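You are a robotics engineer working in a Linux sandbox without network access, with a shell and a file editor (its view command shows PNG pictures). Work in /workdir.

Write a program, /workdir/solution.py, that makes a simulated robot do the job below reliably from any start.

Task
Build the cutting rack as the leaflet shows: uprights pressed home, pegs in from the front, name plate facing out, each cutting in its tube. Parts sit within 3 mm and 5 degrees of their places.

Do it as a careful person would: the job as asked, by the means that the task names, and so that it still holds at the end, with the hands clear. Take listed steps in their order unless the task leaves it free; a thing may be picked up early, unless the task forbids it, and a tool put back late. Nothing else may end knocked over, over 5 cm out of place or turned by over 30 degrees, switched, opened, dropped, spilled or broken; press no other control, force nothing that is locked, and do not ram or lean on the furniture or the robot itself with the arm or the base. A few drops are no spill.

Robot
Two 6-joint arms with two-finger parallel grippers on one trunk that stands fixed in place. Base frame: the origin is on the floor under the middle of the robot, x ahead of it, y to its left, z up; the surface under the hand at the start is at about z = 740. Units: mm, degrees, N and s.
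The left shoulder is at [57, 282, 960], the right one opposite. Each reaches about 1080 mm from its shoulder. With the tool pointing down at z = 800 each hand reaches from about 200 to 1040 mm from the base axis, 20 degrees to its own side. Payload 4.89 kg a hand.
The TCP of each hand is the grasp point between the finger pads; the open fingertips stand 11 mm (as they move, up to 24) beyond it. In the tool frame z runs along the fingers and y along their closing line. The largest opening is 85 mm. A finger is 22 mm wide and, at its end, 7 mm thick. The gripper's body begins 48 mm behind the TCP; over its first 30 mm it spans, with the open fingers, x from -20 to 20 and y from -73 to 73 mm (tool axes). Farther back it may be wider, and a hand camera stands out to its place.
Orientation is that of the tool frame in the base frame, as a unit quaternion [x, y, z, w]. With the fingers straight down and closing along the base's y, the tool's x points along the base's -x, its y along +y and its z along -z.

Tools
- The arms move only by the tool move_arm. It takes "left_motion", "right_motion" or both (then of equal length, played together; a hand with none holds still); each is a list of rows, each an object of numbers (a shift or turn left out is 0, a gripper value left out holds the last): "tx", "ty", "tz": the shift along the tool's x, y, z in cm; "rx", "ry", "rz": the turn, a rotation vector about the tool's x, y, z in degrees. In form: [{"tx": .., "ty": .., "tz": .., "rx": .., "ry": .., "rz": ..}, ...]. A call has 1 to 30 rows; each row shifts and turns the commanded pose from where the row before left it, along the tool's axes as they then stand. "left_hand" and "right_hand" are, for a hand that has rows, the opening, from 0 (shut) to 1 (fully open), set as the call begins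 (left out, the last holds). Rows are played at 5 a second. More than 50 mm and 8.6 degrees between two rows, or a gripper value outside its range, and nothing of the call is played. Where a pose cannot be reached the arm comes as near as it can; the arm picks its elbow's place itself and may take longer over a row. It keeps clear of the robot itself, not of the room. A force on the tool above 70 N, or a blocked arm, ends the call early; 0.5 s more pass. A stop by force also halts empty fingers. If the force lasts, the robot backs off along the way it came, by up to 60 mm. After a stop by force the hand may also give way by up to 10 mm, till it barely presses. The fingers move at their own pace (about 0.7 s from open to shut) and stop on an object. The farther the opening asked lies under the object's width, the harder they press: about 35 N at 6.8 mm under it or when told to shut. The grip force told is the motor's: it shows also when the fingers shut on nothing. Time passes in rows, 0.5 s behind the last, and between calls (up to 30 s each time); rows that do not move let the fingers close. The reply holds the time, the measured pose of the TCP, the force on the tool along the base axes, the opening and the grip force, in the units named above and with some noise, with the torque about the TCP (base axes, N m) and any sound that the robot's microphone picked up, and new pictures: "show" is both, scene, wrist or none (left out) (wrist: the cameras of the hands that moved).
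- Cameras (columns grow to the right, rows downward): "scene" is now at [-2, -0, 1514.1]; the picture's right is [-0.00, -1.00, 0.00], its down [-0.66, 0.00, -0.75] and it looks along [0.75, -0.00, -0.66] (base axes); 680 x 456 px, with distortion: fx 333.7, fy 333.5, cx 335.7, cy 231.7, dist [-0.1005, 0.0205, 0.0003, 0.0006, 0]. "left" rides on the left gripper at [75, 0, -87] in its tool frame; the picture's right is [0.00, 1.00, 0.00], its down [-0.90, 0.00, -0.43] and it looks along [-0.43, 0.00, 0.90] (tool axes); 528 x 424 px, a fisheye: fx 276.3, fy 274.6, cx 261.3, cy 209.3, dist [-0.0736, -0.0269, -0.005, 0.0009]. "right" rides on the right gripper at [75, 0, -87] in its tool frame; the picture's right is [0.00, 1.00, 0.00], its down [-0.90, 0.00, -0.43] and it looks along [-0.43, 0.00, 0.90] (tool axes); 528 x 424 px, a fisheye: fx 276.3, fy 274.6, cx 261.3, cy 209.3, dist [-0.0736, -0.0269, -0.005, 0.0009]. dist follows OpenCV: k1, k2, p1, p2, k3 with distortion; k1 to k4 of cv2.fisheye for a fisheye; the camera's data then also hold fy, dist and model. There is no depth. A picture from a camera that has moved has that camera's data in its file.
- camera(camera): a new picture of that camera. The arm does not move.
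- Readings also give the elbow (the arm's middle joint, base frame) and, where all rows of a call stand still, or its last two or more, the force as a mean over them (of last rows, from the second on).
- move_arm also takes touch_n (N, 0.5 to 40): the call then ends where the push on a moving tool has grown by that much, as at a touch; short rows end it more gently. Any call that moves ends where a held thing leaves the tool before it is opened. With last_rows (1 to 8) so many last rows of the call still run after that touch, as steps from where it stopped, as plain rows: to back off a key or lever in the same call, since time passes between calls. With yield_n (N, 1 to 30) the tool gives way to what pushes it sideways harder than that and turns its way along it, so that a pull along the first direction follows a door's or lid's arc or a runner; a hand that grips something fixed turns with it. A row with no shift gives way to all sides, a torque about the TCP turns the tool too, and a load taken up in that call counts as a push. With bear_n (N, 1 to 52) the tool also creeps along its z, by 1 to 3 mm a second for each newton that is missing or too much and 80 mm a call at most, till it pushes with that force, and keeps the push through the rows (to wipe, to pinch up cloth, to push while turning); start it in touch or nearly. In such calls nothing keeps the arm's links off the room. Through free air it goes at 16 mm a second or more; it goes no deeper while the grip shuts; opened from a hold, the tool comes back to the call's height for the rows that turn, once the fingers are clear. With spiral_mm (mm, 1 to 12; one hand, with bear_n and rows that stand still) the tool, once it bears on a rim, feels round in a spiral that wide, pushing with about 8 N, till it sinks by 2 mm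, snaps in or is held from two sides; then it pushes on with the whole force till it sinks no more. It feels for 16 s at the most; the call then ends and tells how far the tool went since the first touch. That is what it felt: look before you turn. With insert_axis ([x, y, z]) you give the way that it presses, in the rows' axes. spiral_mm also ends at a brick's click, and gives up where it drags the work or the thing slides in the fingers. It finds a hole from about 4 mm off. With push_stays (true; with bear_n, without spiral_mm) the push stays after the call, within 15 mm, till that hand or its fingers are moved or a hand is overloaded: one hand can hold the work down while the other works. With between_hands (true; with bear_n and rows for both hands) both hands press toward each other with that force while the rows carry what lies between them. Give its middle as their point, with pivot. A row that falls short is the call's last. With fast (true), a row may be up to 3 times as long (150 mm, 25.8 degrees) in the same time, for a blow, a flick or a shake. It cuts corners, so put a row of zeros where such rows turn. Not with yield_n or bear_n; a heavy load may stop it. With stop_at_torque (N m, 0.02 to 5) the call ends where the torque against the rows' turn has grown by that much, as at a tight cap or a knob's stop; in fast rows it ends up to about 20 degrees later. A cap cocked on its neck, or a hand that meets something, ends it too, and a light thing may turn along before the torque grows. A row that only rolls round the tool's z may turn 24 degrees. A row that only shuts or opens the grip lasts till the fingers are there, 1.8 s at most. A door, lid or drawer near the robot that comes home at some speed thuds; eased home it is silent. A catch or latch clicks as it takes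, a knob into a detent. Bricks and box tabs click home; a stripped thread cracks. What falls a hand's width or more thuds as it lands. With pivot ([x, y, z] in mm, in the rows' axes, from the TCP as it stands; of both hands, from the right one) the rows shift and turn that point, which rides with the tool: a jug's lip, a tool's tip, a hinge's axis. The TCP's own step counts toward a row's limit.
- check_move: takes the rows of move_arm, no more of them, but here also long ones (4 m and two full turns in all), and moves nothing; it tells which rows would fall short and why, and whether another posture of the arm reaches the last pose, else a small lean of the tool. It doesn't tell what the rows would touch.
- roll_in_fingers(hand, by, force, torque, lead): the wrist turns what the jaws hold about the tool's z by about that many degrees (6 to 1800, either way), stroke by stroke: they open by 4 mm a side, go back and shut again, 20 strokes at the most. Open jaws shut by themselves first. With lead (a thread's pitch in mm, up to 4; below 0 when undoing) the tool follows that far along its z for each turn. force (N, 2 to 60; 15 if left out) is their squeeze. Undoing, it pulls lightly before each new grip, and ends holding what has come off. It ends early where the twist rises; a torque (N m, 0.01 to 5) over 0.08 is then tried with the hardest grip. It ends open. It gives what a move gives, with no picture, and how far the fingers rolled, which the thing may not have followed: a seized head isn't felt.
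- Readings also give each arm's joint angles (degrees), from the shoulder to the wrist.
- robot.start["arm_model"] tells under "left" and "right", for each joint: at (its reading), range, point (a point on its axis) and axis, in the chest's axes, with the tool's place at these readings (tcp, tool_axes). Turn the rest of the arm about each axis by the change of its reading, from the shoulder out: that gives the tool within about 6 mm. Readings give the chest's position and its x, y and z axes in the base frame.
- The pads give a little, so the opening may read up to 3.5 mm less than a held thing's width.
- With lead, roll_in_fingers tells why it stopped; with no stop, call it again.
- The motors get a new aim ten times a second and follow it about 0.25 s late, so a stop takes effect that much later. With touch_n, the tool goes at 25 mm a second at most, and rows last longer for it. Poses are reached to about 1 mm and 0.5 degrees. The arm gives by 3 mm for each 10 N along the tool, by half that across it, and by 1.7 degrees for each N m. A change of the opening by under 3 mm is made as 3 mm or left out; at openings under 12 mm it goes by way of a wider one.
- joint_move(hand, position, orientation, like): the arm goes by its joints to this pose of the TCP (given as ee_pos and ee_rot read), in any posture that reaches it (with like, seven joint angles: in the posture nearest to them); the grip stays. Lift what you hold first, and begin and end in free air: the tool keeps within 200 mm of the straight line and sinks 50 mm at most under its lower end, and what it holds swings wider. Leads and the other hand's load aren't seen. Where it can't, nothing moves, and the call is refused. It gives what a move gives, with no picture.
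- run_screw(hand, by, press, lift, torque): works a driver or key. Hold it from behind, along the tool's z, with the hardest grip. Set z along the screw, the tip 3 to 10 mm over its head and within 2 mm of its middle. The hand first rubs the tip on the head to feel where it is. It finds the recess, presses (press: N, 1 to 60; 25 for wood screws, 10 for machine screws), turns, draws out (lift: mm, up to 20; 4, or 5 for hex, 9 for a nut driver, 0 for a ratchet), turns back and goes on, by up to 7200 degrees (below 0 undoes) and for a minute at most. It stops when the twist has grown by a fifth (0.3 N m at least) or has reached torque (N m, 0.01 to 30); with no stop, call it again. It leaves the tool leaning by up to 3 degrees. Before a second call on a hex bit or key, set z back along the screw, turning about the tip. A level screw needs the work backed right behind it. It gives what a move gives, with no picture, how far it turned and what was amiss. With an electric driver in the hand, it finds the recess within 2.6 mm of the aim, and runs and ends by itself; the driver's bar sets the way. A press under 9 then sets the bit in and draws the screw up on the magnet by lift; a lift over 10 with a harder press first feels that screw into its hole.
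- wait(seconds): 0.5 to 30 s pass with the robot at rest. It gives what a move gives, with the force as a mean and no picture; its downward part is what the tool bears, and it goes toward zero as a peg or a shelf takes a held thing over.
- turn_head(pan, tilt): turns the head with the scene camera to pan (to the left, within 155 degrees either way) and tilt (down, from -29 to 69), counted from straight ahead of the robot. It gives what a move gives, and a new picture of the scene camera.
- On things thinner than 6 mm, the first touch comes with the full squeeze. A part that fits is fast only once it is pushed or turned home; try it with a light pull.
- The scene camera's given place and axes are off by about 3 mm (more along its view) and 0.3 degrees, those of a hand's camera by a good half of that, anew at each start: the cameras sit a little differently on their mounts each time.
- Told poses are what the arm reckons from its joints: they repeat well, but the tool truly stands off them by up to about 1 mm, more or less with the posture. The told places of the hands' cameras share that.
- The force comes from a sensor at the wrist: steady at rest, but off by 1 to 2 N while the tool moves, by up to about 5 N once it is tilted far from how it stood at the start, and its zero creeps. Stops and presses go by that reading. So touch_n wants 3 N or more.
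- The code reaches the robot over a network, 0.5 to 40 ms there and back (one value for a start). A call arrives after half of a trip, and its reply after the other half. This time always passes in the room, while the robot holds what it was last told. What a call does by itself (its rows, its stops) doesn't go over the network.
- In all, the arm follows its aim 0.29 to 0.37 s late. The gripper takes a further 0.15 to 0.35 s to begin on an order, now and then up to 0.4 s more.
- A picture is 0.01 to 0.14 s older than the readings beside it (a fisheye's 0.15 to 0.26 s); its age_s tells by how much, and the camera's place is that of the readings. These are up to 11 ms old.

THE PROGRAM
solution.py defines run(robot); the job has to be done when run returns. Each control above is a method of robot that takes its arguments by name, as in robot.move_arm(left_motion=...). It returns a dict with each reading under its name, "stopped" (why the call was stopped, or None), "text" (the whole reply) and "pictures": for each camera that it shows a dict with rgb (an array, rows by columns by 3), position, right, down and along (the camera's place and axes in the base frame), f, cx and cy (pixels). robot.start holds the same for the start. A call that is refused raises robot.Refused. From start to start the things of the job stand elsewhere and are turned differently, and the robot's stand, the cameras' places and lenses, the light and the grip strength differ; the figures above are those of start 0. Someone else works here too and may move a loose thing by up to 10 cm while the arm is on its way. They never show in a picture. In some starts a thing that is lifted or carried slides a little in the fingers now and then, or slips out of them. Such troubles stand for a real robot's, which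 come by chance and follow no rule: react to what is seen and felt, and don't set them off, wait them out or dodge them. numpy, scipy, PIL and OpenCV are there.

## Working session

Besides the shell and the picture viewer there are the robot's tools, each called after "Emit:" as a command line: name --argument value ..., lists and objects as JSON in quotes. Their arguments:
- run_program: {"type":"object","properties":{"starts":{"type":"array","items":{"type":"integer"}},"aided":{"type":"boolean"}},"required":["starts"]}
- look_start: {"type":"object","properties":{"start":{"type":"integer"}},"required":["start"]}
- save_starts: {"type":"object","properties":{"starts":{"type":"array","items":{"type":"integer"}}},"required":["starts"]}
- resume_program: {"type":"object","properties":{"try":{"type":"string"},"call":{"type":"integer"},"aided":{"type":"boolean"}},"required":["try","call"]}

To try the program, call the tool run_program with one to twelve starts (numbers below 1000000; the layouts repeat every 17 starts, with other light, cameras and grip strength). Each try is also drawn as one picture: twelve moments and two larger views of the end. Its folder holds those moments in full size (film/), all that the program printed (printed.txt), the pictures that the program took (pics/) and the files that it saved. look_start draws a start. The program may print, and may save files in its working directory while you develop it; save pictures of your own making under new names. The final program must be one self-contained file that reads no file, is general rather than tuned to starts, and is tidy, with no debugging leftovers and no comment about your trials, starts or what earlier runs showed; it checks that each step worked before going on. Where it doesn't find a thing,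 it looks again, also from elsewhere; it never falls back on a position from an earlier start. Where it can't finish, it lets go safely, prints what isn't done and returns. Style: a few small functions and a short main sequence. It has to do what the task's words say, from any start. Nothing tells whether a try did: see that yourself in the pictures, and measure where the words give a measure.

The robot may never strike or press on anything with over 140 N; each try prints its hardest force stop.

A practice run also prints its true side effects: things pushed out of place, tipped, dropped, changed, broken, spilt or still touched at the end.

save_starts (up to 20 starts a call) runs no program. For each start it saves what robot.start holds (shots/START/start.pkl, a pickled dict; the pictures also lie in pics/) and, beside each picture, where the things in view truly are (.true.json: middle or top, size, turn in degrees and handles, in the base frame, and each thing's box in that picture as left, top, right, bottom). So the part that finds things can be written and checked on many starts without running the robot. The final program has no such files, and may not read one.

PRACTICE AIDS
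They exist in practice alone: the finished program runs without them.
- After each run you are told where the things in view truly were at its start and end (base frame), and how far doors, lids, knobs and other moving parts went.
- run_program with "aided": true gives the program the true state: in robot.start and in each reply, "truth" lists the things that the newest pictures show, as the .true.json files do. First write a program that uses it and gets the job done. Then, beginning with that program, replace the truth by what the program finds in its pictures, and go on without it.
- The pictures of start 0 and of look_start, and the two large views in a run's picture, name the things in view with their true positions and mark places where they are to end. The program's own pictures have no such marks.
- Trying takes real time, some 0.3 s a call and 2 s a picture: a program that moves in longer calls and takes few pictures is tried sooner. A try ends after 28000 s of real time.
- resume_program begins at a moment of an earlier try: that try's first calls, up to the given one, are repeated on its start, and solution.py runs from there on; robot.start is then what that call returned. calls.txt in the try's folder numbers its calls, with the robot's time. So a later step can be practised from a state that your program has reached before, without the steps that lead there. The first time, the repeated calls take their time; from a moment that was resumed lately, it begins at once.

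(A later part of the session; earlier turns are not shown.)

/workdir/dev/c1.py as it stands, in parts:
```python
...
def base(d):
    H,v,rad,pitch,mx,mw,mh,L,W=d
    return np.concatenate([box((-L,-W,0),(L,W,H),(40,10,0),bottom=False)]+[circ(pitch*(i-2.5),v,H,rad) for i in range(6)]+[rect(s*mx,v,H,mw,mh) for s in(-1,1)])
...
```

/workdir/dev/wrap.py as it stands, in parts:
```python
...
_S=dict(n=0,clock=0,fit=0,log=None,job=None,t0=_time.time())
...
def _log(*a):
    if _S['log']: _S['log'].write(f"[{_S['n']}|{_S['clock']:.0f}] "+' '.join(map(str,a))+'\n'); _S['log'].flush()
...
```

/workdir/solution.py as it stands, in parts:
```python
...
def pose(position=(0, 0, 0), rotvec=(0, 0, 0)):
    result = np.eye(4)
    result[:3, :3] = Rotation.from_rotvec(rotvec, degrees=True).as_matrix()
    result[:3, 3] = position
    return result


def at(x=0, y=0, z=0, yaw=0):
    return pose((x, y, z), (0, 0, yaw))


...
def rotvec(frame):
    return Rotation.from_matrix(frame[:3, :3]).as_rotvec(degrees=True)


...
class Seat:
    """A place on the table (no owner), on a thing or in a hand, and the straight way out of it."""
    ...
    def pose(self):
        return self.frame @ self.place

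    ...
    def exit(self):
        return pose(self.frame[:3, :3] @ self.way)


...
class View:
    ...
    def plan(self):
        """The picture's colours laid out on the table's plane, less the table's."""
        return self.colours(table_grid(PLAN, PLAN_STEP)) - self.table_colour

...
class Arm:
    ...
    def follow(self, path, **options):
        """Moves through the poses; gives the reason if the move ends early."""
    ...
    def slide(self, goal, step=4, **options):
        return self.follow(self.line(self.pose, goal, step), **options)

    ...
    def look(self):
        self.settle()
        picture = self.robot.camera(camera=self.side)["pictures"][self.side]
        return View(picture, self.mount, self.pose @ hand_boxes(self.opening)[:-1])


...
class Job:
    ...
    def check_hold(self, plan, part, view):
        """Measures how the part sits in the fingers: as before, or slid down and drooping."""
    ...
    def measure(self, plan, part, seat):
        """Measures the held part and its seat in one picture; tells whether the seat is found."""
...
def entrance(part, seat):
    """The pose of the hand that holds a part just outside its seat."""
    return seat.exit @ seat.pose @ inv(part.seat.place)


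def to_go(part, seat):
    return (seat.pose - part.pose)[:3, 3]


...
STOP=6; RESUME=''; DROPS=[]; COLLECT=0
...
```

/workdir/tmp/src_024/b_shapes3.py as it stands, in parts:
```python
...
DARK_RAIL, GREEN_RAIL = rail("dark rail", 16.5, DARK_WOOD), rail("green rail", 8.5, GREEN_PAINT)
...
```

```bash
cd /workdir; cat src/g_job.py; cat dev/wrap.py; cat mk.sh; cat ev.sh
```

```text
# ---------------------------------------------------------------- the job

HOVER = 70
STEADY = (0.25, 0.5, 0.25, 0.3, 0.3, 0.3)
ON_MOUNT = (1.5, 1.5, 2, 0.3, 0.3, 0.3)
STAND_OFF = {DARK_RAIL: (-75, 0, 0), GREEN_RAIL: (-75, 0, 0), PLATE: (-25, 0, 0), PEG: (0, 0, 12)}
KIT = {UPRIGHT: 2, DARK_RAIL: 1, GREEN_RAIL: 1, PEG: 2, PLATE: 1, TUBE: 6, CUTTING: 6}
LOOSE_THINGS = (GREEN_RAIL, DARK_RAIL, HOLDER, HOLDER, BLOCK, BLOCK, STAND, PEG, PEG)


class Job:
    def __init__(self, robot):
        self.robot, self.bench = robot, Bench()
        self.arms = [Arm(robot, "left"), Arm(robot, "right")]
        self.base = self.busy = None
        self.done = []

    # ------------------------------------------------------------ getting about

    def travel(self, arm, goal):
        if self.busy not in (None, arm):
            self.park(self.busy)
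        self.busy = arm
        stop = arm.follow(plan_route(self.bench, arm, goal))
        if stop:
            raise Trouble(f"a move ended early: {stop}")

    def park(self, arm):
        self.travel(arm, tool_at(480, arm.sign * 520, 1080))
        self.busy = None

    def look_from(self, arm, tool):
        self.travel(arm, tool)
        return arm.look()

    def head_view(self):
        return View(self.robot.turn_head(pan=0, tilt=42)["pictures"]["scene"], np.eye(4), NO_BOXES)

    # ------------------------------------------------------------ finding things

    def survey(self):
        """Finds the base, sets the hands' cameras right by it, and then finds all the rest."""
        for arm in self.arms:
            self.park(arm)
        views = [self.head_view()]
        self.base = self.bench.add(BASE, at(*BENCH.mean(0), TABLE))
        self.find(self.base, views, self.base.pose[:3, 3])
        for arm in self.arms:
            self.calibrate(arm)
            x, y = self.base.pose[:2, 3]
            views += [self.look_from(arm, tool_at(x - 110, y + arm.sign * aside, 1060, 0, -10)) for aside in (110, 380)]
        for kind in LOOSE_THINGS:
            self.find(self.bench.add(kind, at()), views, self.base.pose[:3, 3])
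        for kind in RAILS:
            self.bench.add(REST, self.bench.all(kind)[0].pose @ at(z=-12))
        cuttings = self.bench.all(CUTTING)
        scores = [[leafiness(cutting, plant, views) for plant in PLANT_ORDER] for cutting in cuttings]
        for cutting, i in zip(cuttings, linear_sum_assignment(scores, maximize=True)[1]):
            cutting.plant = PLANT_ORDER[i]

    def look_at(self, point):
        """A view of a point from above, by the hand that reaches there best."""
        tool = tool_at(point[0] - 25, point[1], highest(self.bench.boxes()) + 60, 0, -10)
        return self.look_from(max(self.arms, key=lambda arm: arm.spare(tool)), tool)

    def find(self, thing, views, near):
        """Searches the views for a thing, then the table from close by, beginning near a point."""
        spots = [apply(self.base.pose, np.array((x, y, 0))) for x in (-130, 0, 110) for y in range(-480, 481, 160)]
        for spot in (None, *sorted(spots, key=lambda spot: norm(spot - near))):
            if self.bench.search(thing, views if spot is None else [self.look_at(spot)]):
                if thing.kind not in (PEG, UPRIGHT):
                    return
                if self.bench.search(thing, [self.look_at(thing.pose[:3, 3])], around(thing, 25)):
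                    return
        raise Trouble(f"the {thing.kind.name} is not to be found")

    def calibrate(self, arm):
        """Learns how the camera sits on its hand from four views of the base."""
        views = []
        for aside, height, yaw in ((150, 200, 0), (60, 150, 90), (60, 90, 0), (60, 90, -90)):
            views.append(self.look_from(arm, at(*self.base.pose[:3, 3]) @ tool_at(-20, arm.sign * aside, height, yaw=yaw)))
            self.bench.fit(self.base, views[-1:], on_table(BASE, 7))
        for scale in (1, 0.3):
            spread = scale * np.array((*on_table(BASE, 2), *ON_MOUNT))
            motion, mount, support = align(self.base.edges, views, grown(self.base.boxes, -1.5), self.base.pose, spread)
            self.base.pose, arm.mount = motion @ self.base.pose, arm.mount @ mount
            for view in views:
                view.pose = view.pose @ mount

    def locate(self, thing, view):
        """Measures a thing anew, after the one that it stands on; tells whether that one is found."""
        root = thing.root
        return (self.bench.fit(root, [view], on_table(root.kind, 2)) > root.kind.least_fit
                or self.bench.search(root, [view], around(root, 130)))

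    def shows(self, part, view):
        """Measures a part anew; tells whether the view shows it in its seat."""
        if not self.locate(part, view):
            return False
        return part.seat.owner is None or self.bench.fit(part, [view], IN_SEAT, part.pose) > part.kind.least_fit

    def confirms(self, part, view):
        """Tells whether a part is in its seat beyond doubt: of a cutting the leaves must show too."""
        return self.shows(part, view) and (not part.plant or leafiness(part, part.plant, [view]) > 0.15)

    def check_hold(self, plan, part, view):
        """Measures how the part sits in the fingers: as before, or slid down and drooping."""
        if not plan.holds:
            raise Trouble(f"the {part.kind.name} is not in the fingers")
        pads = plan.arm.pose @ at(z=fingertip(plan.width) - 6)
        level = unit(np.cross(pads[:3, 1], -Z))
        pads[:3, 0], pads[:3, 2] = level, np.cross(level, pads[:3, 1])
        before = part.seat
        support, steady = self.bench.fit(part, [view], STEADY, pads), part.seat
        part.seat = before
        slid = max(self.bench.fit(part, [view], (0.5, 0.5, 4, 0.3, part.kind.swing, 0.3), pads) for _ in range(2))
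        if slid < support + 0.08:
            part.seat = steady
        if max(support, slid) < part.kind.least_fit:
            raise Trouble(f"the {part.kind.name} has moved in the fingers")

    def measure(self, plan, part, seat):
        """Measures the held part and its seat in one picture; tells whether the seat is found."""
        view = plan.arm.look()
        self.check_hold(plan, part, view)
        if seat.owner is None:
            return True
        found = self.locate(seat.owner, view)
        if found and seat.owner.seat.owner:
            self.bench.fit(seat.owner, [view], IN_SEAT, seat.owner.pose)
        return found

    # ------------------------------------------------------------ moving parts

    def pick(self, plan, part):
        arm, planned = plan.arm, part.pose

        def aim(height):
            if not self.shows(part, arm.look()) or distance(planned, part.pose) > 6 or angle(planned, part.pose) > 6:
                raise Trouble(f"the {part.kind.name} is not where it was")
            arm.slide(at(z=height) @ part.pose @ plan.tool)

        self.travel(arm, at(z=HOVER) @ part.pose @ plan.tool)
        arm.grip(plan.opening)
        aim(HOVER)
        if arm.slide(part.pose @ plan.tool, touch_n=6):
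            part.snags += (plan.tool,)
            raise Trouble(f"the fingers met something by the {part.kind.name}")
        aim(0)
        if part.kind is CUTTING:
            arm.clasp(plan.width)
        else:
            arm.grip(plan.width - 8)
        held = inv(arm.pose) @ part.pose
        held[1, 3] = inv(plan.tool)[1, 3]
        origin, floor, part.seat = part.seat, lowest(part.boxes), Seat(arm, held)
        arm.slide(origin.exit @ arm.pose, touch_n=25)
        self.check_hold(plan, part, arm.look())
        if lowest(part.boxes) < floor + 2:
            arm.slide(inv(origin.exit) @ arm.pose, touch_n=4)
            part.seat, part.snags = origin, (*part.snags, plan.tool)
            raise Trouble(f"the {part.kind.name} does not come up with the hand")

    def place(self, plan, part, seat):
        arm, in_rack = plan.arm, seat.owner is not None and seat.owner.root is self.base
        stand_off = pose(STAND_OFF.get(part.kind, (0, 0, 0))) if in_rack else at()
        insert = self.push_in if in_rack and part.kind is PEG else self.lower_in
        for _ in range(3):
            self.travel(arm, stand_off @ entrance(part, seat))
            known, is_in = self.base.pose, False
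            if not self.measure(plan, part, seat):
                raise Trouble(f"the {seat.owner.root.kind.name} is not where it was")
            if part.kind in RAILS and distance(known, self.base.pose) < 2.5 and angle(known, self.base.pose) < 1:
                self.base.pose = known  # a held rail hides too much of the rack for a fine measure
            arm.slide(stand_off @ entrance(part, seat), touch_n=12)
            try:
                is_in = insert(plan, part, seat)
            finally:
                if not is_in:
                    arm.slide(seat.exit @ arm.pose, touch_n=25)
            if is_in:
                break
        else:
            raise Trouble(f"the {part.kind.name} does not go in")
        part.seat = seat
        self.release(plan)
        if in_rack and part.kind is UPRIGHT:
            self.press(arm, part)
        if not (self.confirms(part, arm.look()) or self.confirms(part, self.look_at(part.pose[:3, 3]))):
            raise Trouble(f"the {part.kind.name} is not seen in its place")

    def lower_in(self, plan, part, seat):
        """Lowers a part into its seat, and feels round where it catches; tells whether it is in."""
        arm, left = plan.arm, np.inf
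        slack = 12 if part.kind is UPRIGHT and seat.owner is self.base else 2
        for allowed in np.geomspace(0.5, 2, 10):    # the joints stick and slip, so each move misses a little
            if abs(seat.exit @ seat.pose @ part.kind.boxes - part.boxes)[:, :2].sum(2).max() < allowed:
                break
            arm.slide(entrance(part, seat), touch_n=12)
        for _ in range(6):
            arm.shift(to_go(part, seat) - Z, 2.5, touch_n=part.kind.touch)
            self.measure(plan, part, seat)
            before, left = left, -to_go(part, seat)[2]
            if left < slack:
                return norm(to_go(part, seat)[:2]) < 4
            if part.kind in RAILS and angle(part.pose, seat.pose) > 1.2:
                break
            if left > before - 1:
                if part.kind in (CUTTING, *RAILS):
                    break
                arm.feel_in()
        return False

    def push_in(self, plan, peg, seat):
        """Slides a peg into its hole, a little high so that its head clears the rail; tells whether it is in."""
        arm = plan.arm
        arm.slide(at(z=0.8) @ entrance(peg, seat), 2, touch_n=4)
        rise = (at(z=0.8) @ entrance(peg, seat) - arm.pose)[2, 3]
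        for depth in (-23, 1, 1, 1, 1):
            x, y, _ = (seat.pose @ at(depth) - peg.pose)[:3, 3]
            arm.shift((x, y, rise), 1.5, touch_n=4)
            self.measure(plan, peg, seat)
            left = to_go(peg, seat) @ seat.pose[:3, 0]
            if not 1.5 < left < 27.5:
                break
            rise = 0.5 if depth > 0 and left > 17 else 0
            if left < 17:   # let go for a moment, a wedged peg lines up with its hole
                arm.grip(plan.opening)
                arm.grip(plan.width - 8)
        return left < 2

    def release(self, plan):
        plan.arm.grip(plan.opening)
        plan.arm.slide(plan.arm.within_reach(at(z=HOVER) @ plan.arm.pose), 8)

    def press(self, arm, upright):
        """Presses an upright home with the shut fingers."""
        home = upright.pose @ at(z=104 + fingertip(0)) @ DOWN
        arm.grip(0)
        for _ in range(3):
            self.travel(arm, at(z=25) @ home)
            arm.slide(home, 2, touch_n=5)
            arm.follow([arm.pose] * 20, bear_n=50)
            proud = arm.pose[2, 3] - home[2, 3]
            for _ in range(2):  # the first move only takes the push off
                arm.slide(at(z=HOVER) @ home, 12)
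            if proud < 2:
                return
        raise Trouble("the upright does not snap home")

    def stopovers(self, part):
        """Free seats where a part may be put down to be gripped anew."""
        if part.kind is CUTTING:
            seats = [Seat(tube, at(z=120), (0, 0, 74)) for tube in self.bench.all(TUBE)]
            seats += [Seat(block, place, (0, 0, rise)) for block in self.bench.all(BLOCK) for _, place, rise in CONTENTS[BLOCK]]
            return [seat for seat in seats if min(distance(seat.pose, t.pose) for t in self.bench.all(CUTTING)) > 20]
        if part.kind is GREEN_RAIL:
            return [Seat(None, self.bench.all(REST)[0].pose @ at(z=12))]
        if part.kind is PEG:
            seats = [Seat(None, self.base.pose @ at(x, y)) for x in (-135, -90) for y in (-170, -55, 55, 170)]
            return [seat for seat in seats if gaps(seat.pose @ PEG.boxes, self.bench.boxes()).min() > 9]
        return []

    def next_move(self, part, goal):
        """The plan for the part's next move and where that ends: at the goal or at a stopover."""
        best = plan_grip(self.bench, self.arms, part, part.seat, goal)
        cost, end = best.cost, goal
        for seat in self.stopovers(part) if cost > 11 else ():
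            if distance(seat.pose, goal.pose) > 20:
                legs = [plan_grip(self.bench, self.arms, part, *leg) for leg in ((part.seat, seat), (seat, goal))]
                detour = 4 + norm([leg.cost for leg in legs])
                if detour < cost:
                    best, cost, end = legs[0], detour, seat
        return best, end

    def free(self, kind, plant=None):
        return [thing for thing in self.bench.all(kind) if thing not in self.done and thing.plant == plant]

    def source(self, kind, goal, plant=None):
        """The handiest free part of a kind that a hand can bring to the goal, if there is one."""
        parts = sorted(self.free(kind, plant),
                       key=lambda part: part.pose[0, 3] if plant else distance(part.pose, goal.pose))
        return next((part for part in parts if self.next_move(part, goal)[0].arm), None)

    def put_back(self, plan, part, seat):
        """Returns a held part to a seat; failing that, lowers it until it stands on something."""
        try:
            self.place(plan, part, seat)
        except Trouble:
            if part.seat.owner is plan.arm and plan.holds:
                plan.arm.shift((TABLE - lowest(part.boxes) - 5) * Z, touch_n=4)

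    def recover(self, plan, part, seats):
        """Frees the hand after a trouble, and finds the part again: in one of the seats or on the table."""
        if part.seat.owner is plan.arm and plan.holds:
            self.put_back(plan, part, seats[0])
        last_seen = part.pose[:3, 3]
        if part.seat.owner is plan.arm:
            part.seat = seats[0]
        self.release(plan)
        for seat in sorted(seats, key=lambda seat: norm(seat.pose[:3, 3] - last_seen)):
            if seat.owner:
                view = self.look_at(seat.pose[:3, 3])
                if not self.locate(seat.owner, view):
                    self.find(seat.owner.root, [view], seat.pose[:3, 3])
                    view = self.look_at(seat.pose[:3, 3])
                part.seat = seat
                if self.confirms(part, view):
                    return
        part.seat = Seat(None, at())
        if not part.kind.colour:
            raise Trouble(f"the {part.kind.name} is lost")
        self.find(part, [self.look_at(last_seen)], last_seen)

    def install(self, kind, goal, plant=None):
        """Brings a part to its place in the rack, setting about it anew after each trouble."""
        part = self.source(kind, goal, plant) or self.free(kind, plant)[0]
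        for _ in range(8):
            origin, (plan, seat) = part.seat, self.next_move(part, goal)
            if plan.arm is None:
                raise Trouble(f"there is no way to grip the {kind.name}")
            try:
                if kind in RAILS and seat is goal:
                    self.locate(self.base, self.look_from(plan.arm, goal.exit @ goal.pose @ plan.tool))
                self.pick(plan, part)
                self.place(plan, part, seat)
            except Trouble as trouble:
                print(f"{trouble}; trying again".capitalize())
                self.recover(plan, part, [origin, seat])
            if part.seat.owner is goal.owner and distance(part.pose, goal.pose) < 3:
                self.done.append(part)
                return part
        raise Trouble(f"the {kind.name} could not be put in its place")

    def ease(self, goal, plant):
        """How easily the hand that is nearest to a cutting reaches its goal."""
        cutting = min(self.free(CUTTING, plant), key=lambda part: part.pose[0, 3])
        arm = min(self.arms, key=lambda arm: norm(arm.shoulder - cutting.pose[:3, 3]))
        return arm.spare(goal.pose @ DOWN)

    def build(self):
        base = self.base
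        uprights = [self.install(UPRIGHT, Seat(base, at(5, y, 24), (0, 0, 28))) for y in UPRIGHT_YS]
        self.install(DARK_RAIL, Seat(base, at(5, 0, 48.7), (0, 0, 90)))
        green = self.install(GREEN_RAIL, Seat(base, at(5, 0, 94), (0, 0, 45)))
        for upright in uprights:
            self.install(PEG, Seat(upright, at(-8, 0, 78.2), (-38, 0, 0)))
        self.install(PLATE, Seat(base, at(-32.5, 0, 24), (0, 0, 20)))
        tubes = [self.install(TUBE, Seat(green, at(0, y, -87), (0, 0, 106))) for y in TUBE_YS]
        goals = [(Seat(tube, at(z=120), (0, 0, 74)), plant) for tube, plant in zip(tubes, PLANT_ORDER)]
        goals.sort(key=lambda entry: self.ease(*entry))
        while goals:
            possible = (i for i, entry in enumerate(goals) if self.source(CUTTING, *entry))
            self.install(CUTTING, *goals.pop(next(possible, 0)))


def leafiness(cutting, plant, views):
    """How much of the place of a cutting's leaves has that plant's colour, from 0 to 1."""
    leaves = apply(cutting.pose, np.array([list(product((-2, 0, 2), range(-9, 10, 3), range(20, 52, 4)))]))
    hues = np.concatenate([view.colours(leaves)[0] - view.table_colour for view in views])[:, :2]
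    return np.nan_to_num(np.exp(-(norm(hues - LEAVES[plant], axis=1) / 0.3) ** 2)).mean()


def entrance(part, seat):
    """The pose of the hand that holds a part just outside its seat."""
    return seat.exit @ seat.pose @ inv(part.seat.place)


def to_go(part, seat):
    return (seat.pose - part.pose)[:3, 3]


def run(robot):
    job = Job(robot)
    try:
        job.survey()
        job.build()
        print("The rack is built.")
    except Trouble as trouble:
        missing = Counter(KIT) - Counter(part.kind for part in job.done)
        print(f"Giving up: {trouble}. Not in place:", ", ".join(f"{n} x {kind.name}" for kind, n in missing.items()))
    with suppress(Trouble):
        job.park(job.busy or job.arms[0])



# ======================= DEV HARNESS =======================
import pickle as _pk, io as _io, time as _time, traceback as _tb, os as _os, sys as _sys
_KINDS={k.name:k for k in globals().values() if isinstance(k,Kind)}
_S=dict(n=0,clock=0,fit=0,log=None,job=None,t0=_time.time())
np.set_printoptions(precision=1,suppress=True,linewidth=200)
def _log(*a):
    if _S['log']: _S['log'].write(f"[{_S['n']}|{_S['clock']:.0f}] "+' '.join(map(str,a))+'\n'); _S['log'].flush()
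def _p(T): return ' '.join(f'{v:.1f}' for v in T[:3,3])+' / '+' '.join(f'{v:.2f}' for v in rotvec(T))
class _Robot:
    def __init__(s,r): s._r=r; s.start=r.start; s.Refused=r.Refused
    def __getattr__(s,name):
        f=getattr(s._r,name)
        def call(**kw):
            rep=f(**kw); _S['n']+=1; _S['clock']=rep.get('clock',_S['clock']); _S['rep']=rep if 'clock' in rep else _S.get('rep')
            if rep.get('truth'): _S['truth']=rep['truth']
            if (rep.get('stopped') and 'as much as was asked' not in rep['stopped']) or 'sound' in rep['text'] or 'heard' in rep['text']: _log('  !!',(rep.get('stopped') or '')[:150],'|',[l for l in rep['text'].split('\n') if 'sound' in l or 'heard' in l])
            _S['text']=rep['text']
            return rep
        return call
class _Pk(_pk.Pickler):
    def persistent_id(s,o):
        if isinstance(o,Kind): return ('kind',o.name)
        if isinstance(o,_Robot): return ('robot',)
        if isinstance(o,type) and globals().get(o.__name__) is o and o.__module__==Kind.__module__: return ('class',o.__name__)
class _Un(_pk.Unpickler):
    def persistent_load(s,i): return _KINDS[i[1]] if i[0]=='kind' else globals()[i[1]] if i[0]=='class' else _S.get('robot')
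def _view_state(v): return dict(lens={**v.lens,'rgb':cv2.imencode('.png',v.lens['rgb'])[1]},pose=v.pose,hands=v.hands)
def _wrap(cls,name,before=None,after=None):
    if not hasattr(cls,name): return
    f=getattr(cls,name)
    def g(*a,**k):
        c=before(*a,**k) if before else None
        try: r=f(*a,**k)
        except Trouble as e:
            if not getattr(e,'seen',0): _log('TROUBLE in',name,':',e); e.seen=1
            raise
        if after: after(r,c,*a,**k)
        return r
    setattr(cls,name,g)
def _after_follow(r,c,s,path,**o):
    rep=_S['rep']; h=s.side
    if h+'_hand' in o: _log(f"  {h[0]} grip {o[h+'_hand']*85:.1f} ->",s.opening,rep[h+'_grip_force'],'F',rep[h+'_ft_force'],r or '')
    elif o or r or distance(s.pose,path[-1])>4: _log(f'  {h[0]} move',*(f'{k}={v}' for k,v in o.items()),'err',s.pose[:3,3]-path[-1][:3,3],f'{rotvec(s.pose@inv(path[-1]))[2]:.2f}yaw F',rep[h+'_ft_force'],'T%.2f'%rep[h+'_torque'][2],s.opening,(r or '')[:18])
def _after_look(v,c,s,*a):
    v.id=_S['n']; _pk.dump(_view_state(v),open(f'v{v.id}.pkl','wb'))
def _before_fit(b,t,views,spread,frame=None):
    if not _S.get('searching'):
        with open(f"f{_S['fit']}.pkl",'wb') as f: _Pk(f).dump((b,t,[getattr(v,'id',0) for v in views],spread,frame))
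    return t.pose
def _after_fit(r,c,b,t,views,spread,frame=None):
    if _S.get('searching'): return
    F=at(*c[:3,3]) if frame is None else frame; d=inv(F)@t.pose@inv(c)@F
    _log(f"  fit{_S['fit']} v{getattr(views[0],'id',0)} {t.kind.name}{' HELD' if isinstance(t.seat.owner,Arm) else ''} sup {float(r):.2f} d {_p(d)}"+(f'  at {t.pose[0,3]:.1f} {t.pose[1,3]:.1f} {yaw_of(t.pose):.2f}' if t.seat.owner is None else '')); _S['fit']+=1
def _before_search(b,t,views,*a,**k):
    with open(f"s{_S['n']}_{b.things.index(t)}.pkl",'wb') as f: _Pk(f).dump((b,t,[getattr(v,'id',0) for v in views],a,k))
    _S['searching']=1
def _after_search(r,c,b,t,*a,**k):
    _S['searching']=0; _log('  search',t.kind.name,r,_p(t.pose))
def _plan_txt(p,part):
    T=part.pose@p.tool; return f'{p.arm.side} cost {p.cost:.1f} w {p.width} o {p.opening} at {p.tool[:3,3]} z {np.round(T[:3,2],2).tolist()} yaw {yaw_of(T@DOWN):.0f} spare {float(p.arm.spare(T)):.0f}'
_wrap(Arm,'follow',after=_after_follow); _wrap(Arm,'look',after=_after_look); _wrap(Job,'head_view',after=_after_look)
_wrap(Bench,'fit',_before_fit,_after_fit); _wrap(Bench,'search',_before_search,_after_search)
_wrap(Job,'pick',lambda j,p,part,*a:_log('PICK',part.kind.name,part.plant or '',part.pose[:3,3],_plan_txt(p,part)))
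_wrap(Job,'place',lambda j,p,part,seat,*a:_log('PLACE',part.kind.name,seat.pose[:3,3]))
_wrap(Job,'calibrate',after=lambda r,c,j,arm,*a:_log('MOUNT',arm.side,_p(arm.mount)))
for _n in ('travel','locate','check_hold','press','survey','next_move','find'): _wrap(Job,_n)
_wrap(Job,'recover',lambda j,p,part,*a:_log('RECOVER',part.kind.name),lambda r,c,j,p,part,*a:_log('RECOVERED',part.seat.owner and part.seat.owner.kind.name,_p(part.pose)))
_wrap(Arm,'feel_in',after=lambda r,c,a:_log('SPIRAL',[l for l in _S['text'].split(chr(10)) if 'first touch' in l],(_S['rep']['stopped'] or '')[28:90]))
_install=Job.install
def _inst(j,kind,*a,**k):
    i=_S.get('i',0); _S['i']=i+1
    if RESUME and i<_S['skip']: return j.done[i]
    with open(f'ck{i}.pkl','wb') as f: _Pk(f).dump((j,_S['n']))
    _log(f"=== STEP {i} {kind.name} (resume call {_S['n']}) real {_time.time()-_S['t0']:.0f}")
    if i>=STOP: raise KeyboardInterrupt
    return _install(j,kind,*a,**k)
Job.install=_inst
_run=run
def run(robot):
    _S['log']=open('log.txt','w'); r=_S['robot']=_Robot(robot); _S['t0']=_time.time()
    if RESUME:
        j,_S['n']=_Un(open(RESUME,'rb')).load(); _S['skip']=len(j.done)
        Job.__init__=lambda s,robot: s.__dict__.update(j.__dict__); Job.survey=lambda s:None
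    try: _run(r)
    except KeyboardInterrupt: pass
    except Exception: _log(_tb.format_exc()); print(_tb.format_exc().split(chr(10))[-2])
    _log('END real',round(_time.time()-_S['t0']))
# ---- injected drops
_travel=Job.travel
def _travel_drop(j,arm,goal):
    load=[t for t in j.bench.things if t.seat.owner is arm]; step=_S.get('i',0)-1
    if not load or step not in DROPS or step in _S.setdefault('dropped',set()): return _travel(j,arm,goal)
    _S['dropped'].add(step); part=load[0]; path=plan_route(j.bench,arm,goal)
    rng=np.random.default_rng(int(abs(arm.robot.start['left_ee_pos'][0])*10+arm.robot.start['pictures']['scene']['rgb'][::9,::9].sum())+step)
    k=int(rng.integers(0,max(1,len(path)-2))); w=arm.opening
    if k: arm.follow(path[:k])
    arm.follow(path[k:k+3],**{arm.side+'_hand':min(1,(w+9)/85)}); arm.grip(max(0,w-8))
    _log('INJECTED DROP',part.kind.name,k,len(path),_p(part.pose))
    if COLLECT:
        c=part.pose[:3,3]; j.bench.things.remove(part); arm.grip(85)
        vs=[j.look_at(c+np.array((dx,dy,0))) for dx,dy in ((0,0),(0,130),(110,0),(0,-130),(-110,0))]
        with open(f'drop{step}.pkl','wb') as f: _Pk(f).dump((j,part.kind,part.pose,[v.id for v in vs],_S['n']))
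        raise _Skip
    raise Trouble('a move ended early: injected drop')
Job.travel=_travel_drop
class _Skip(Exception): pass
_inst2=Job.install
def _inst3(j,kind,*a,**k):
    try: return _inst2(j,kind,*a,**k)
    except _Skip: return None
    except Trouble as e:
        if not DROPS or _S['i']-1 not in (0,4,5): raise
        print('step failed:',e); j.bench.things=[t for t in j.bench.things if t.kind is not kind or t in j.done or distance(t.pose,_S['first'].get(t,at()))<5]
Job.install=_inst3
_wrap(Job,'survey',after=lambda r,c,j:_S.update(first={t:t.pose for t in j.bench.things}))
#!/bin/bash
# usage: mk.sh [STOP] [RESUME]   |  mk.sh final
cd /workdir
if [ "$1" = final ]; then cat src/*.py > solution.py; else
{ cat src/*.py; echo; echo "STOP=${1:-99}; RESUME='${2}'; DROPS=[${DROPS}]; COLLECT=${COLLECT:-0}"; cat dev/wrap.py; } > solution.py; fi
python3 -m py_compile solution.py && wc -l solution.py
#!/bin/bash
# events of a run
for f in /workdir/runs/$1*/log.txt; do echo "## $(basename $(dirname $f)) steps $(grep -c '=== STEP' $f) $(tail -1 $f)"; grep 'TROUBLE\|RECOVER\|SPIRAL\|!! [a-z]\|thud\|Error' $f | grep -v 'it sank and' | cut -c1-${2:-140}; done
```

```bash
cd /workdir; cat dev/t23.py; cd dev; python3 t23.py green 028 029 030 031 2>&1 | tail -40; python3 t23.py dark 028 029 030 031 2>&1 | tail -40
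```

```text
import sys,glob,re,os
# rail placements: grip, strokes, pivots
for run in sorted(sum((glob.glob(f'/workdir/runs/{a}*') for a in sys.argv[2:]),[])):
    on=0; out=[]
    for l in open(run+'/log.txt'):
        if 'PICK' in l or '=== STEP' in l: on=0
        m=re.search(r'PICK '+sys.argv[1]+r' rail +\[ *([\d.]+).*\] (\w)\w+ cost ([\d.]+).* at \[ *(\S+) +(\S+) +(\S+?) *\] z \[(.*?), (.*?),',l)
        if m: on=1; out.append(f'| x{float(m[1]):.0f} {m[2]} c{m[3]} y{float(m[5]):.0f} z{m[6]} ({m[7]},{m[8]})')
        if not on: continue
        m=re.search(r'move touch_n=12 err \[(.*?)\].*stopped',l)
        if m: out.append('stop%.0f'%float(m[1].split()[2]))
        m=re.search(r'HELD sup (\S+) d .* / \S+ (\S+)',l)
        if m and abs(float(m[2]))>1.2: out.append('piv'+m[2])
        if 'TROUBLE' in l: out.append('TROUBLE')
    if out: print(os.path.basename(run)[:3]+'_'+os.path.basename(run)[9:],' '.join(out)[:170])
028_111 | x954 r c7.2 y-79 z16.7 (0.12,0.16)
028_112 | x979 r c15.7 y-151 z16.6 (0.15,0.18) piv6.16 stop22 TROUBLE TROUBLE
028_113 | x1012 r c18.3 y-153 z18.5 (0.16,0.34)
028_114 | x958 l c8.5 y53 z16.6 (0.15,-0.18)
028_115 | x978 r c13.8 y-79 z18.4 (0.2,0.18) stop11 piv-4.01 stop17 stop17 stop6 TROUBLE TROUBLE TROUBLE
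028_116 | x861 l c1.0 y0 z16.8 (0.0,-0.0)
031_112 | x978 r c17.9 y-81 z18.4 (0.19,0.34)
031_115 | x978 r c15.5 y-55 z18.4 (0.18,0.35)
031_119 | x988 l c15.1 y81 z18.5 (0.15,-0.34) piv6.55 TROUBLE | x988 l c15.3 y55 z18.4 (0.19,-0.34)
031_121 | x992 r c23.4 y-131 z18.4 (0.2,0.18)
031_127 | x972 r c17.7 y-81 z18.4 (0.16,0.36)
031_128 | x954 r c8.7 y-54 z16.7 (0.13,0.33) stop12 piv-3.13 piv2.32 stop22 piv-3.96 TROUBLE TROUBLE
031_130 | x1012 r c23.5 y-131 z18.4 (0.21,0.17)
031_135 | x866 r c1.4 y-0 z16.8 (0.0,0.0)
028_111 | x685 l c0.9 y0 z16.8 (0.0,-0.0)
028_112 | x720 r c2.0 y-27 z16.8 (0.01,0.17)
028_113 | x742 r c1.2 y-0 z16.8 (0.0,0.0)
028_114 | x682 l c1.0 y0 z16.8 (-0.0,-0.0)
028_115 | x734 l c1.6 y26 z16.8 (0.0,-0.0)
028_116 | x631 l c0.6 y0 z16.8 (0.0,-0.0)
031_112 | x720 r c2.2 y-1 z16.8 (0.01,0.17)
031_115 | x734 l c1.7 y0 z16.7 (0.05,0.0)
031_119 | x720 l c1.3 y0 z16.8 (-0.0,-0.0)
031_121 | x728 l c2.1 y1 z16.8 (-0.01,-0.17)
031_127 | x715 r c2.5 y-1 z16.8 (0.04,0.18)
031_128 | x686 l c0.9 y0 z16.8 (0.0,-0.0)
031_130 | x742 r c1.2 y-0 z16.8 (0.0,0.0)
031_135 | x615 r c0.6 y-0 z16.8 (0.0,0.0) TROUBLE | x620 r c0.6 y-0 z16.8 (0.0,0.0)
```

```bash
cd /workdir; awk '/STEP 3/,0' runs/031_start128/log.txt | cut -c1-170 | head -70; tail -30 runs/031_start127/printed.txt | cut -c1-200
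```

```text
[148|248] === STEP 3 green rail (resume call 148) real 290
[152|260]   fit58 v152 base sup 0.86 d 0.1 -0.4 0.0 / 0.00 0.00 -0.33  at 795.9 43.1 -5.51
[152|260] PICK green rail  [954.4  10.5 752. ] right cost 8.7 w 52 o 66 at [ -1.3 -54.1  16.7] z [0.13, 0.33, -0.93] yaw 86 spare 11
[154|265]   r grip 66.0 -> 66.0 0.0 F [-0.7, 0.4, -0.1] 
[156|266]   fit59 v156 green rail sup 0.82 d -0.4 -0.6 0.0 / 0.00 0.00 -0.18  at 954.0 9.9 -6.22
[158|271]   r move touch_n=6 err [-0.  -0.9  0.4] 0.09yaw F [0.2, -0.6, -0.2] T0.02 66.0 
[160|272]   fit60 v160 green rail sup 0.70 d -0.3 0.7 0.0 / 0.00 0.00 -0.05  at 953.8 10.6 -6.27
[162|275]   r grip 44.0 -> 52.4 33.7 F [-0.5, -1.3, 0.4] 
[163|277]   r move touch_n=25 err [-0.3 -0.1 -0.5] -0.01yaw F [0.2, 0.0, -0.7] T-0.02 52.4 
[165|278]   fit61 v165 green rail HELD sup 0.80 d -0.0 -0.1 -0.1 / 0.02 -0.22 0.07
[165|278]   fit62 v165 green rail HELD sup 0.78 d 0.2 -0.1 -0.2 / 0.03 -0.33 0.08
[165|278]   fit63 v165 green rail HELD sup 0.83 d 0.3 -0.1 -0.2 / 0.02 0.05 -0.01
[165|278] PLACE green rail [800.9  42.6 834. ]
[168|283]   fit64 v168 green rail HELD sup 0.77 d 0.0 -0.1 0.1 / 0.00 0.06 -0.00
[168|283]   fit65 v168 green rail HELD sup 0.68 d 0.1 -0.0 0.3 / 0.02 -0.14 0.06
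[168|283]   fit66 v168 green rail HELD sup 0.73 d 0.1 -0.0 -0.0 / 0.01 -0.03 0.02
[168|283]   fit67 v168 base sup 0.62 d -0.1 0.3 0.0 / 0.00 0.00 -0.24  at 795.8 43.4 -5.75
[169|284]   r move touch_n=12 err [-0.1  0.4  0.1] -0.04yaw F [-0.7, -0.6, -0.7] T-0.03 52.4 
[170|289]   r move touch_n=12 err [ 0.5 -0.  -0.3] -0.08yaw F [-0.4, -0.4, -1.7] T-0.03 52.4 
[171|289]   r move touch_n=12 err [-0.7 -0.  -0.2] -0.05yaw F [0.2, -0.7, -1.9] T0.00 52.4 
[172|290]   r move touch_n=12 err [ 0.4 -0.   0.4] 0.00yaw F [-0.3, -0.6, -1.4] T-0.04 52.4 
[173|294]   r move touch_n=12 err [-0.2  1.1 12.3] -0.30yaw F [-0.3, 0.3, 0.0] T-0.02 52.4 stopped in row 18 
[175|295]   fit68 v175 green rail HELD sup 0.26 d -0.0 -0.0 0.0 / -0.00 0.00 0.00
[175|295]   fit69 v175 green rail HELD sup 0.90 d 0.4 -0.2 0.3 / 0.03 -3.13 0.05
[175|295]   fit70 v175 green rail HELD sup 0.94 d 0.7 -0.0 -0.3 / -0.00 -0.09 -0.03
[175|295]   fit71 v175 base sup 0.65 d -1.8 0.2 0.0 / 0.00 0.00 0.09  at 794.1 43.3 -5.42
[176|298]   r move touch_n=25 err [ 0.  -0.5  0.6] 0.49yaw F [-0.1, -0.7, -1.5] T-0.04 52.4 
[179|302]   fit72 v179 green rail HELD sup 0.42 d -0.0 0.0 0.0 / 0.00 0.00 0.00
[179|302]   fit73 v179 green rail HELD sup 0.90 d 0.0 0.2 -0.3 / 0.03 2.32 0.13
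[179|302]   fit74 v179 green rail HELD sup 0.92 d 0.0 -0.0 0.0 / 0.04 -0.01 0.03
[179|302]   fit75 v179 base sup 0.65 d 1.8 0.1 0.0 / 0.00 0.00 0.07  at 795.9 43.4 -5.35
[180|303]   r move touch_n=12 err [ 0.2 -0.4 -0.5] -0.31yaw F [0.1, -0.2, -1.6] T0.00 52.4 
[181|307]   r move touch_n=12 err [-0.2 -0.2 -0.5] 0.29yaw F [-0.5, 0.3, -1.0] T-0.04 52.4 
[182|308]   r move touch_n=12 err [-0.6 -0.3 -0. ] -0.36yaw F [-0.8, 0.0, -1.2] T-0.06 52.4 
[183|309]   r move touch_n=12 err [ 0.7  0.7 -0. ] 0.14yaw F [-0.9, 0.1, -1.7] T-0.08 52.4 
[184|310]   r move touch_n=12 err [-0.4 -0.4  0.6] 0.14yaw F [-0.9, -0.1, -1.7] T-0.05 52.4 
[185|311]   r move touch_n=12 err [-0.1 -0.3 -0.7] -0.36yaw F [-0.1, 0.0, -1.0] T-0.01 52.4 
[186|311]   r move touch_n=12 err [-0.2  0.7  0.1] 0.21yaw F [-0.4, -0.4, -0.7] T-0.02 52.4 
[187|315]   r move touch_n=12 err [ 0.6 -0.4 21.7] -0.08yaw F [-0.6, -0.9, 0.9] T-0.09 52.4 stopped in row 14 
[189|316]   fit76 v189 green rail HELD sup 0.33 d -0.0 0.0 -0.0 / -0.00 0.00 -0.00
[189|316]   fit77 v189 green rail HELD sup 0.95 d -0.3 0.1 0.9 / -0.02 -3.96 -0.05
[189|316]   fit78 v189 green rail HELD sup 0.93 d -0.1 0.0 -0.0 / -0.02 -0.10 -0.02
[189|316]   fit79 v189 base sup 0.25 d 0.0 0.0 0.0 / 0.00 0.00 0.00  at 794.1 43.3 -5.42
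[189|316]   search base False 794.1 43.3 740.0 / 0.00 0.00 -5.42
[190|318]   !! stopped in row 9 (right hand): the held thing left the tool; the commanded pose is now the measured one | []
[190|318]   r move touch_n=25 err [ -0.5   0.5 -15.7] -0.02yaw F [-0.1, -0.2, 0.1] T-0.03 42.0 stopped in row 9 (
[193|322] TROUBLE in check_hold : the green rail is not in the fingers
[193|322] RECOVER green rail
[194|324]   r grip 66.0 -> 66.4 0.2 F [0.8, -0.2, -1.0] 
[199|337]   fit80 v199 base sup 0.71 d 1.9 3.6 0.0 / 0.00 0.00 0.50  at 796.0 46.8 -4.91
[199|337]   fit81 v199 base sup 0.64 d 0.0 0.1 0.0 / 0.00 0.00 0.03  at 796.0 46.9 -4.88
[199|337]   fit82 v199 green rail sup 0.34 d -0.0 0.0 0.0 / 0.00 0.00 -0.00
[202|340]   search green rail False 0.0 0.0 0.0 / 0.00 0.00 0.00
[205|342]   search green rail False 0.0 0.0 0.0 / 0.00 0.00 0.00
[208|346]   search green rail False 0.0 0.0 0.0 / 0.00 0.00 0.00
[212|357]   search green rail False 0.0 0.0 0.0 / 0.00 0.00 0.00
[215|360]   search green rail False 0.0 0.0 0.0 / 0.00 0.00 0.00
[219|370]   search green rail False 0.0 0.0 0.0 / 0.00 0.00 0.00
[222|375]   search green rail False 0.0 0.0 0.0 / 0.00 0.00 0.00
[225|378]   search green rail False 0.0 0.0 0.0 / 0.00 0.00 0.00
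[229|389]   search green rail False 0.0 0.0 0.0 / 0.00 0.00 0.00
[233|400]   search green rail False 0.0 0.0 0.0 / 0.00 0.00 0.00
[237|410]   search green rail False 0.0 0.0 0.0 / 0.00 0.00 0.00
[240|413]   search green rail False 0.0 0.0 0.0 / 0.00 0.00 0.00
[244|422]   search green rail False 0.0 0.0 0.0 / 0.00 0.00 0.00
[247|425]   search green rail False 0.0 0.0 0.0 / 0.00 0.00 0.00
[251|434]   search green rail False 0.0 0.0 0.0 / 0.00 0.00 0.00
[255|444]   search green rail False 0.0 0.0 0.0 / 0.00 0.00 0.00
[259|452]   search green rail False 0.0 0.0 0.0 / 0.00 0.00 0.00
[262|456]   search green rail False 0.0 0.0 0.0 / 0.00 0.00 0.00
```

```bash
cd /workdir; cat > dev/exp1.py <<'EOF'

def _sway(arm,part,by,amp,step):
    n=4*int(np.ceil(norm(by)/step/4)); c=at(*part.pose[:3,3])
    path=[pose(by*(i+1)/n)@c@at(yaw=amp*(1,0,-1,0)[i%4])@inv(c)@arm.pose for i in range(n)]
    return arm.follow(path,touch_n=12)
def _exp(j,plan,part,seat):
    if part.kind is not GREEN_RAIL: return _lower(j,plan,part,seat)
    arm=plan.arm
    for amp,dx,dy,dyaw in TRIALS:
        s=Seat(None,seat.pose@at(dx,dy,0,dyaw),(0,0,40))
        for allowed in np.geomspace(0.5,2,10):
            if abs(s.exit@s.pose@part.kind.boxes-part.boxes)[:,:2].sum(2).max()<allowed: break
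            arm.slide(entrance(part,s),touch_n=12)
        before=part.seat.place
        r=_sway(arm,part,to_go(part,s)+26*Z,amp,0.5)
        F=_S['rep'][arm.side+'_ft_force'],_S['rep'][arm.side+'_torque']
        j.check_hold(plan,part,arm.look())
        piv=rotvec(inv(before)@part.seat.place)[0]
        _log(f'TRIAL amp {amp} err {dx} {dy} {dyaw} pivot {piv:.2f} left {-to_go(part,seat)[2]:.1f}',F,(r or '')[:20])
        if abs(piv)>0.8:
            # go on swaying while the hand levels the rail about its lower end
            pass
        _sway(arm,part,16*Z,amp or 0.9,1)
        j.check_hold(plan,part,arm.look())
        arm.slide(at(-75,0,5)@entrance(part,s)); j.measure(plan,part,seat); j.base.pose=_K[0] if 0 else j.base.pose
        arm.slide(entrance(part,s))
    raise KeyboardInterrupt
_lower=Job.lower_in; Job.lower_in=_exp
EOF
cat > mk.sh <<'EOF'
#!/bin/bash
# usage: mk.sh [STOP] [RESUME]   |  mk.sh final
cd /workdir
if [ "$1" = final ]; then cat src/*.py > solution.py; else
{ cat src/*.py; echo; echo "STOP=${1:-99}; RESUME='${2}'; DROPS=[${DROPS}]; COLLECT=${COLLECT:-0}; TRIALS=[${TRIALS}]"; cat dev/wrap.py $EXTRA; } > solution.py; fi
python3 -m py_compile solution.py && wc -l solution.py
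EOF
EXTRA=dev/exp1.py TRIALS="(0,0,0,0),(0.9,0,0,0),(0.9,0,0,0.5),(0.9,0,0,-0.5),(0,0,0,0.5),(0,0,0,-0.5),(0.9,1.5,0,0),(0.9,-1.5,0,0),(0.9,0,1.5,0),(0.9,0,-1.5,0),(0.9,0,0,0.9),(0.9,0,0,-0.9)" ./mk.sh 99 /workdir/runs/031_start128/ck3.pkl; ls runs/031_start128 | head -20
```

```text
1319 solution.py
calls.txt
ck0.pkl
ck1.pkl
ck2.pkl
ck3.pkl
f0.pkl
f1.pkl
f10.pkl
f11.pkl
f12.pkl
f13.pkl
f14.pkl
f15.pkl
f16.pkl
f17.pkl
f18.pkl
f19.pkl
f2.pkl
f20.pkl
f21.pkl
```

Emit:
resume_program --try "031_start128" --call 148

```text
start 128: the program ran to its end; ended at 624 s after 203 calls; force stops 0; side effects: rack rail green is still touched; picture: runs/032_start128/film.png
truly, at the start (base frame, mm): rack base middle [796.0, 43.0, 756.0], turned -95.0 degrees; locking peg middle [710.0, 388.0, 749.0], turned -85.0 degrees; locking peg middle [679.0, 439.0, 749.0], turned -95.0 degrees; dark rail middle [685.0, 50.0, 756.0], turned -90.0 degrees; green rail middle [954.0, 10.0, 756.0], turned -96.0 degrees; rooting tube middle [666.0, 305.0, 808.0], turned -86.0 degrees; pothos cutting middle [854.0, -323.0, 812.0], turned -90.0 degrees; rooting tube middle [721.0, 308.0, 808.0], turned -86.0 degrees; inch plant cutting middle [884.0, 455.0, 812.0], turned -99.0 degrees; rooting tube middle [775.0, 312.0, 808.0], turned -86.0 degrees; coleus cutting middle [765.0, 474.0, 812.0], turned -99.0 degrees; rooting tube middle [642.0, -215.0, 808.0], turned -88.0 degrees; pothos cutting middle [974.0, -324.0, 812.0], turned -90.0 degrees; rooting tube middle [697.0, -213.0, 808.0], turned -88.0 degrees; inch plant cutting middle [825.0, 465.0, 812.0], turned -99.0 degrees; rooting tube middle [752.0, -211.0, 808.0], turned -88.0 degrees
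truly, at the end (base frame, mm): rack base middle [789.0, 39.0, 756.0], turned -93.0 degrees; locking peg middle [710.0, 388.0, 749.0], turned -85.0 degrees; locking peg middle [679.0, 439.0, 749.0], turned -95.0 degrees; dark rail middle [794.0, 38.0, 793.0], turned -93.0 degrees; green rail middle [955.0, 10.0, 827.0], turned -97.0 degrees; rooting tube middle [666.0, 305.0, 808.0], turned -86.0 degrees; pothos cutting middle [854.0, -323.0, 812.0], turned -90.0 degrees; rooting tube middle [721.0, 308.0, 808.0], turned -86.0 degrees; inch plant cutting middle [884.0, 455.0, 812.0], turned -99.0 degrees; rooting tube middle [775.0, 312.0, 808.0], turned -86.0 degrees; coleus cutting middle [765.0, 474.0, 812.0], turned -99.0 degrees; rooting tube middle [642.0, -215.0, 808.0], turned -88.0 degrees; pothos cutting middle [974.0, -324.0, 812.0], turned -90.0 degrees; rooting tube middle [697.0, -213.0, 808.0], turned -88.0 degrees; inch plant cutting middle [825.0, 465.0, 812.0], turned -99.0 degrees; rooting tube middle [752.0, -211.0, 808.0], turned -88.0 degrees
The green rail has moved in the fingers; trying again
```

```bash
cd /workdir; grep 'TRIAL\|TROUBLE\|!!' runs/032_start128/log.txt | cut -c1-170; grep -c . runs/032_start128/log.txt
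```

```text
[174|296] TRIAL amp 0 err 0 0 0 pivot 0.62 left 27.1 ([-1.7, 5.8, 1.1], [0.25, -0.08, -0.19]) 
[180|307] TROUBLE in check_hold : the green rail has moved in the fingers
[190|325] TRIAL amp 0 err 0 0 0 pivot -0.02 left 26.6 ([0.4, -0.2, -1.3], [0.06, 0.04, 0.01]) 
[204|350] TRIAL amp 0.9 err 0 0 0 pivot 0.06 left 25.4 ([-0.2, -0.1, -1.4], [0.04, -0.05, -0.03]) 
[218|375] TRIAL amp 0.9 err 0 0 0.5 pivot -0.01 left 25.6 ([-0.1, -0.6, -1.2], [0.1, -0.02, -0.03]) 
[234|403] TRIAL amp 0.9 err 0 0 -0.5 pivot -0.06 left 25.9 ([-0.3, 0.1, 0.0], [-0.06, -0.04, -0.05]) 
[250|431] TRIAL amp 0 err 0 0 0.5 pivot -0.04 left 26.4 ([-0.2, -0.4, -1.4], [0.08, -0.05, -0.01]) 
[262|455] TRIAL amp 0 err 0 0 -0.5 pivot -0.09 left 26.1 ([-0.9, -0.1, -0.9], [0.03, -0.14, -0.04]) 
[273|478] TRIAL amp 0.9 err 1.5 0 0 pivot 0.02 left 25.7 ([-0.3, -0.7, -1.6], [0.13, -0.07, -0.02]) 
[286|503] TRIAL amp 0.9 err -1.5 0 0 pivot 0.05 left 25.3 ([-0.3, -0.1, -2.1], [0.04, -0.06, -0.02]) 
[299|528] TRIAL amp 0.9 err 0 1.5 0 pivot 0.01 left 26.4 ([-0.3, -0.2, -1.7], [0.07, -0.07, -0.04]) 
[314|554] TRIAL amp 0.9 err 0 -1.5 0 pivot -0.04 left 26.5 ([-0.3, -0.8, -1.2], [0.1, -0.05, -0.01]) 
[327|579] TRIAL amp 0.9 err 0 0 0.9 pivot -0.02 left 26.3 ([-0.2, -0.1, -1.6], [0.03, -0.06, -0.03]) 
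[343|607] TRIAL amp 0.9 err 0 0 -0.9 pivot 0.01 left 25.7 ([-0.8, 0.1, -0.8], [-0.03, -0.12, -0.07]) 
226
```

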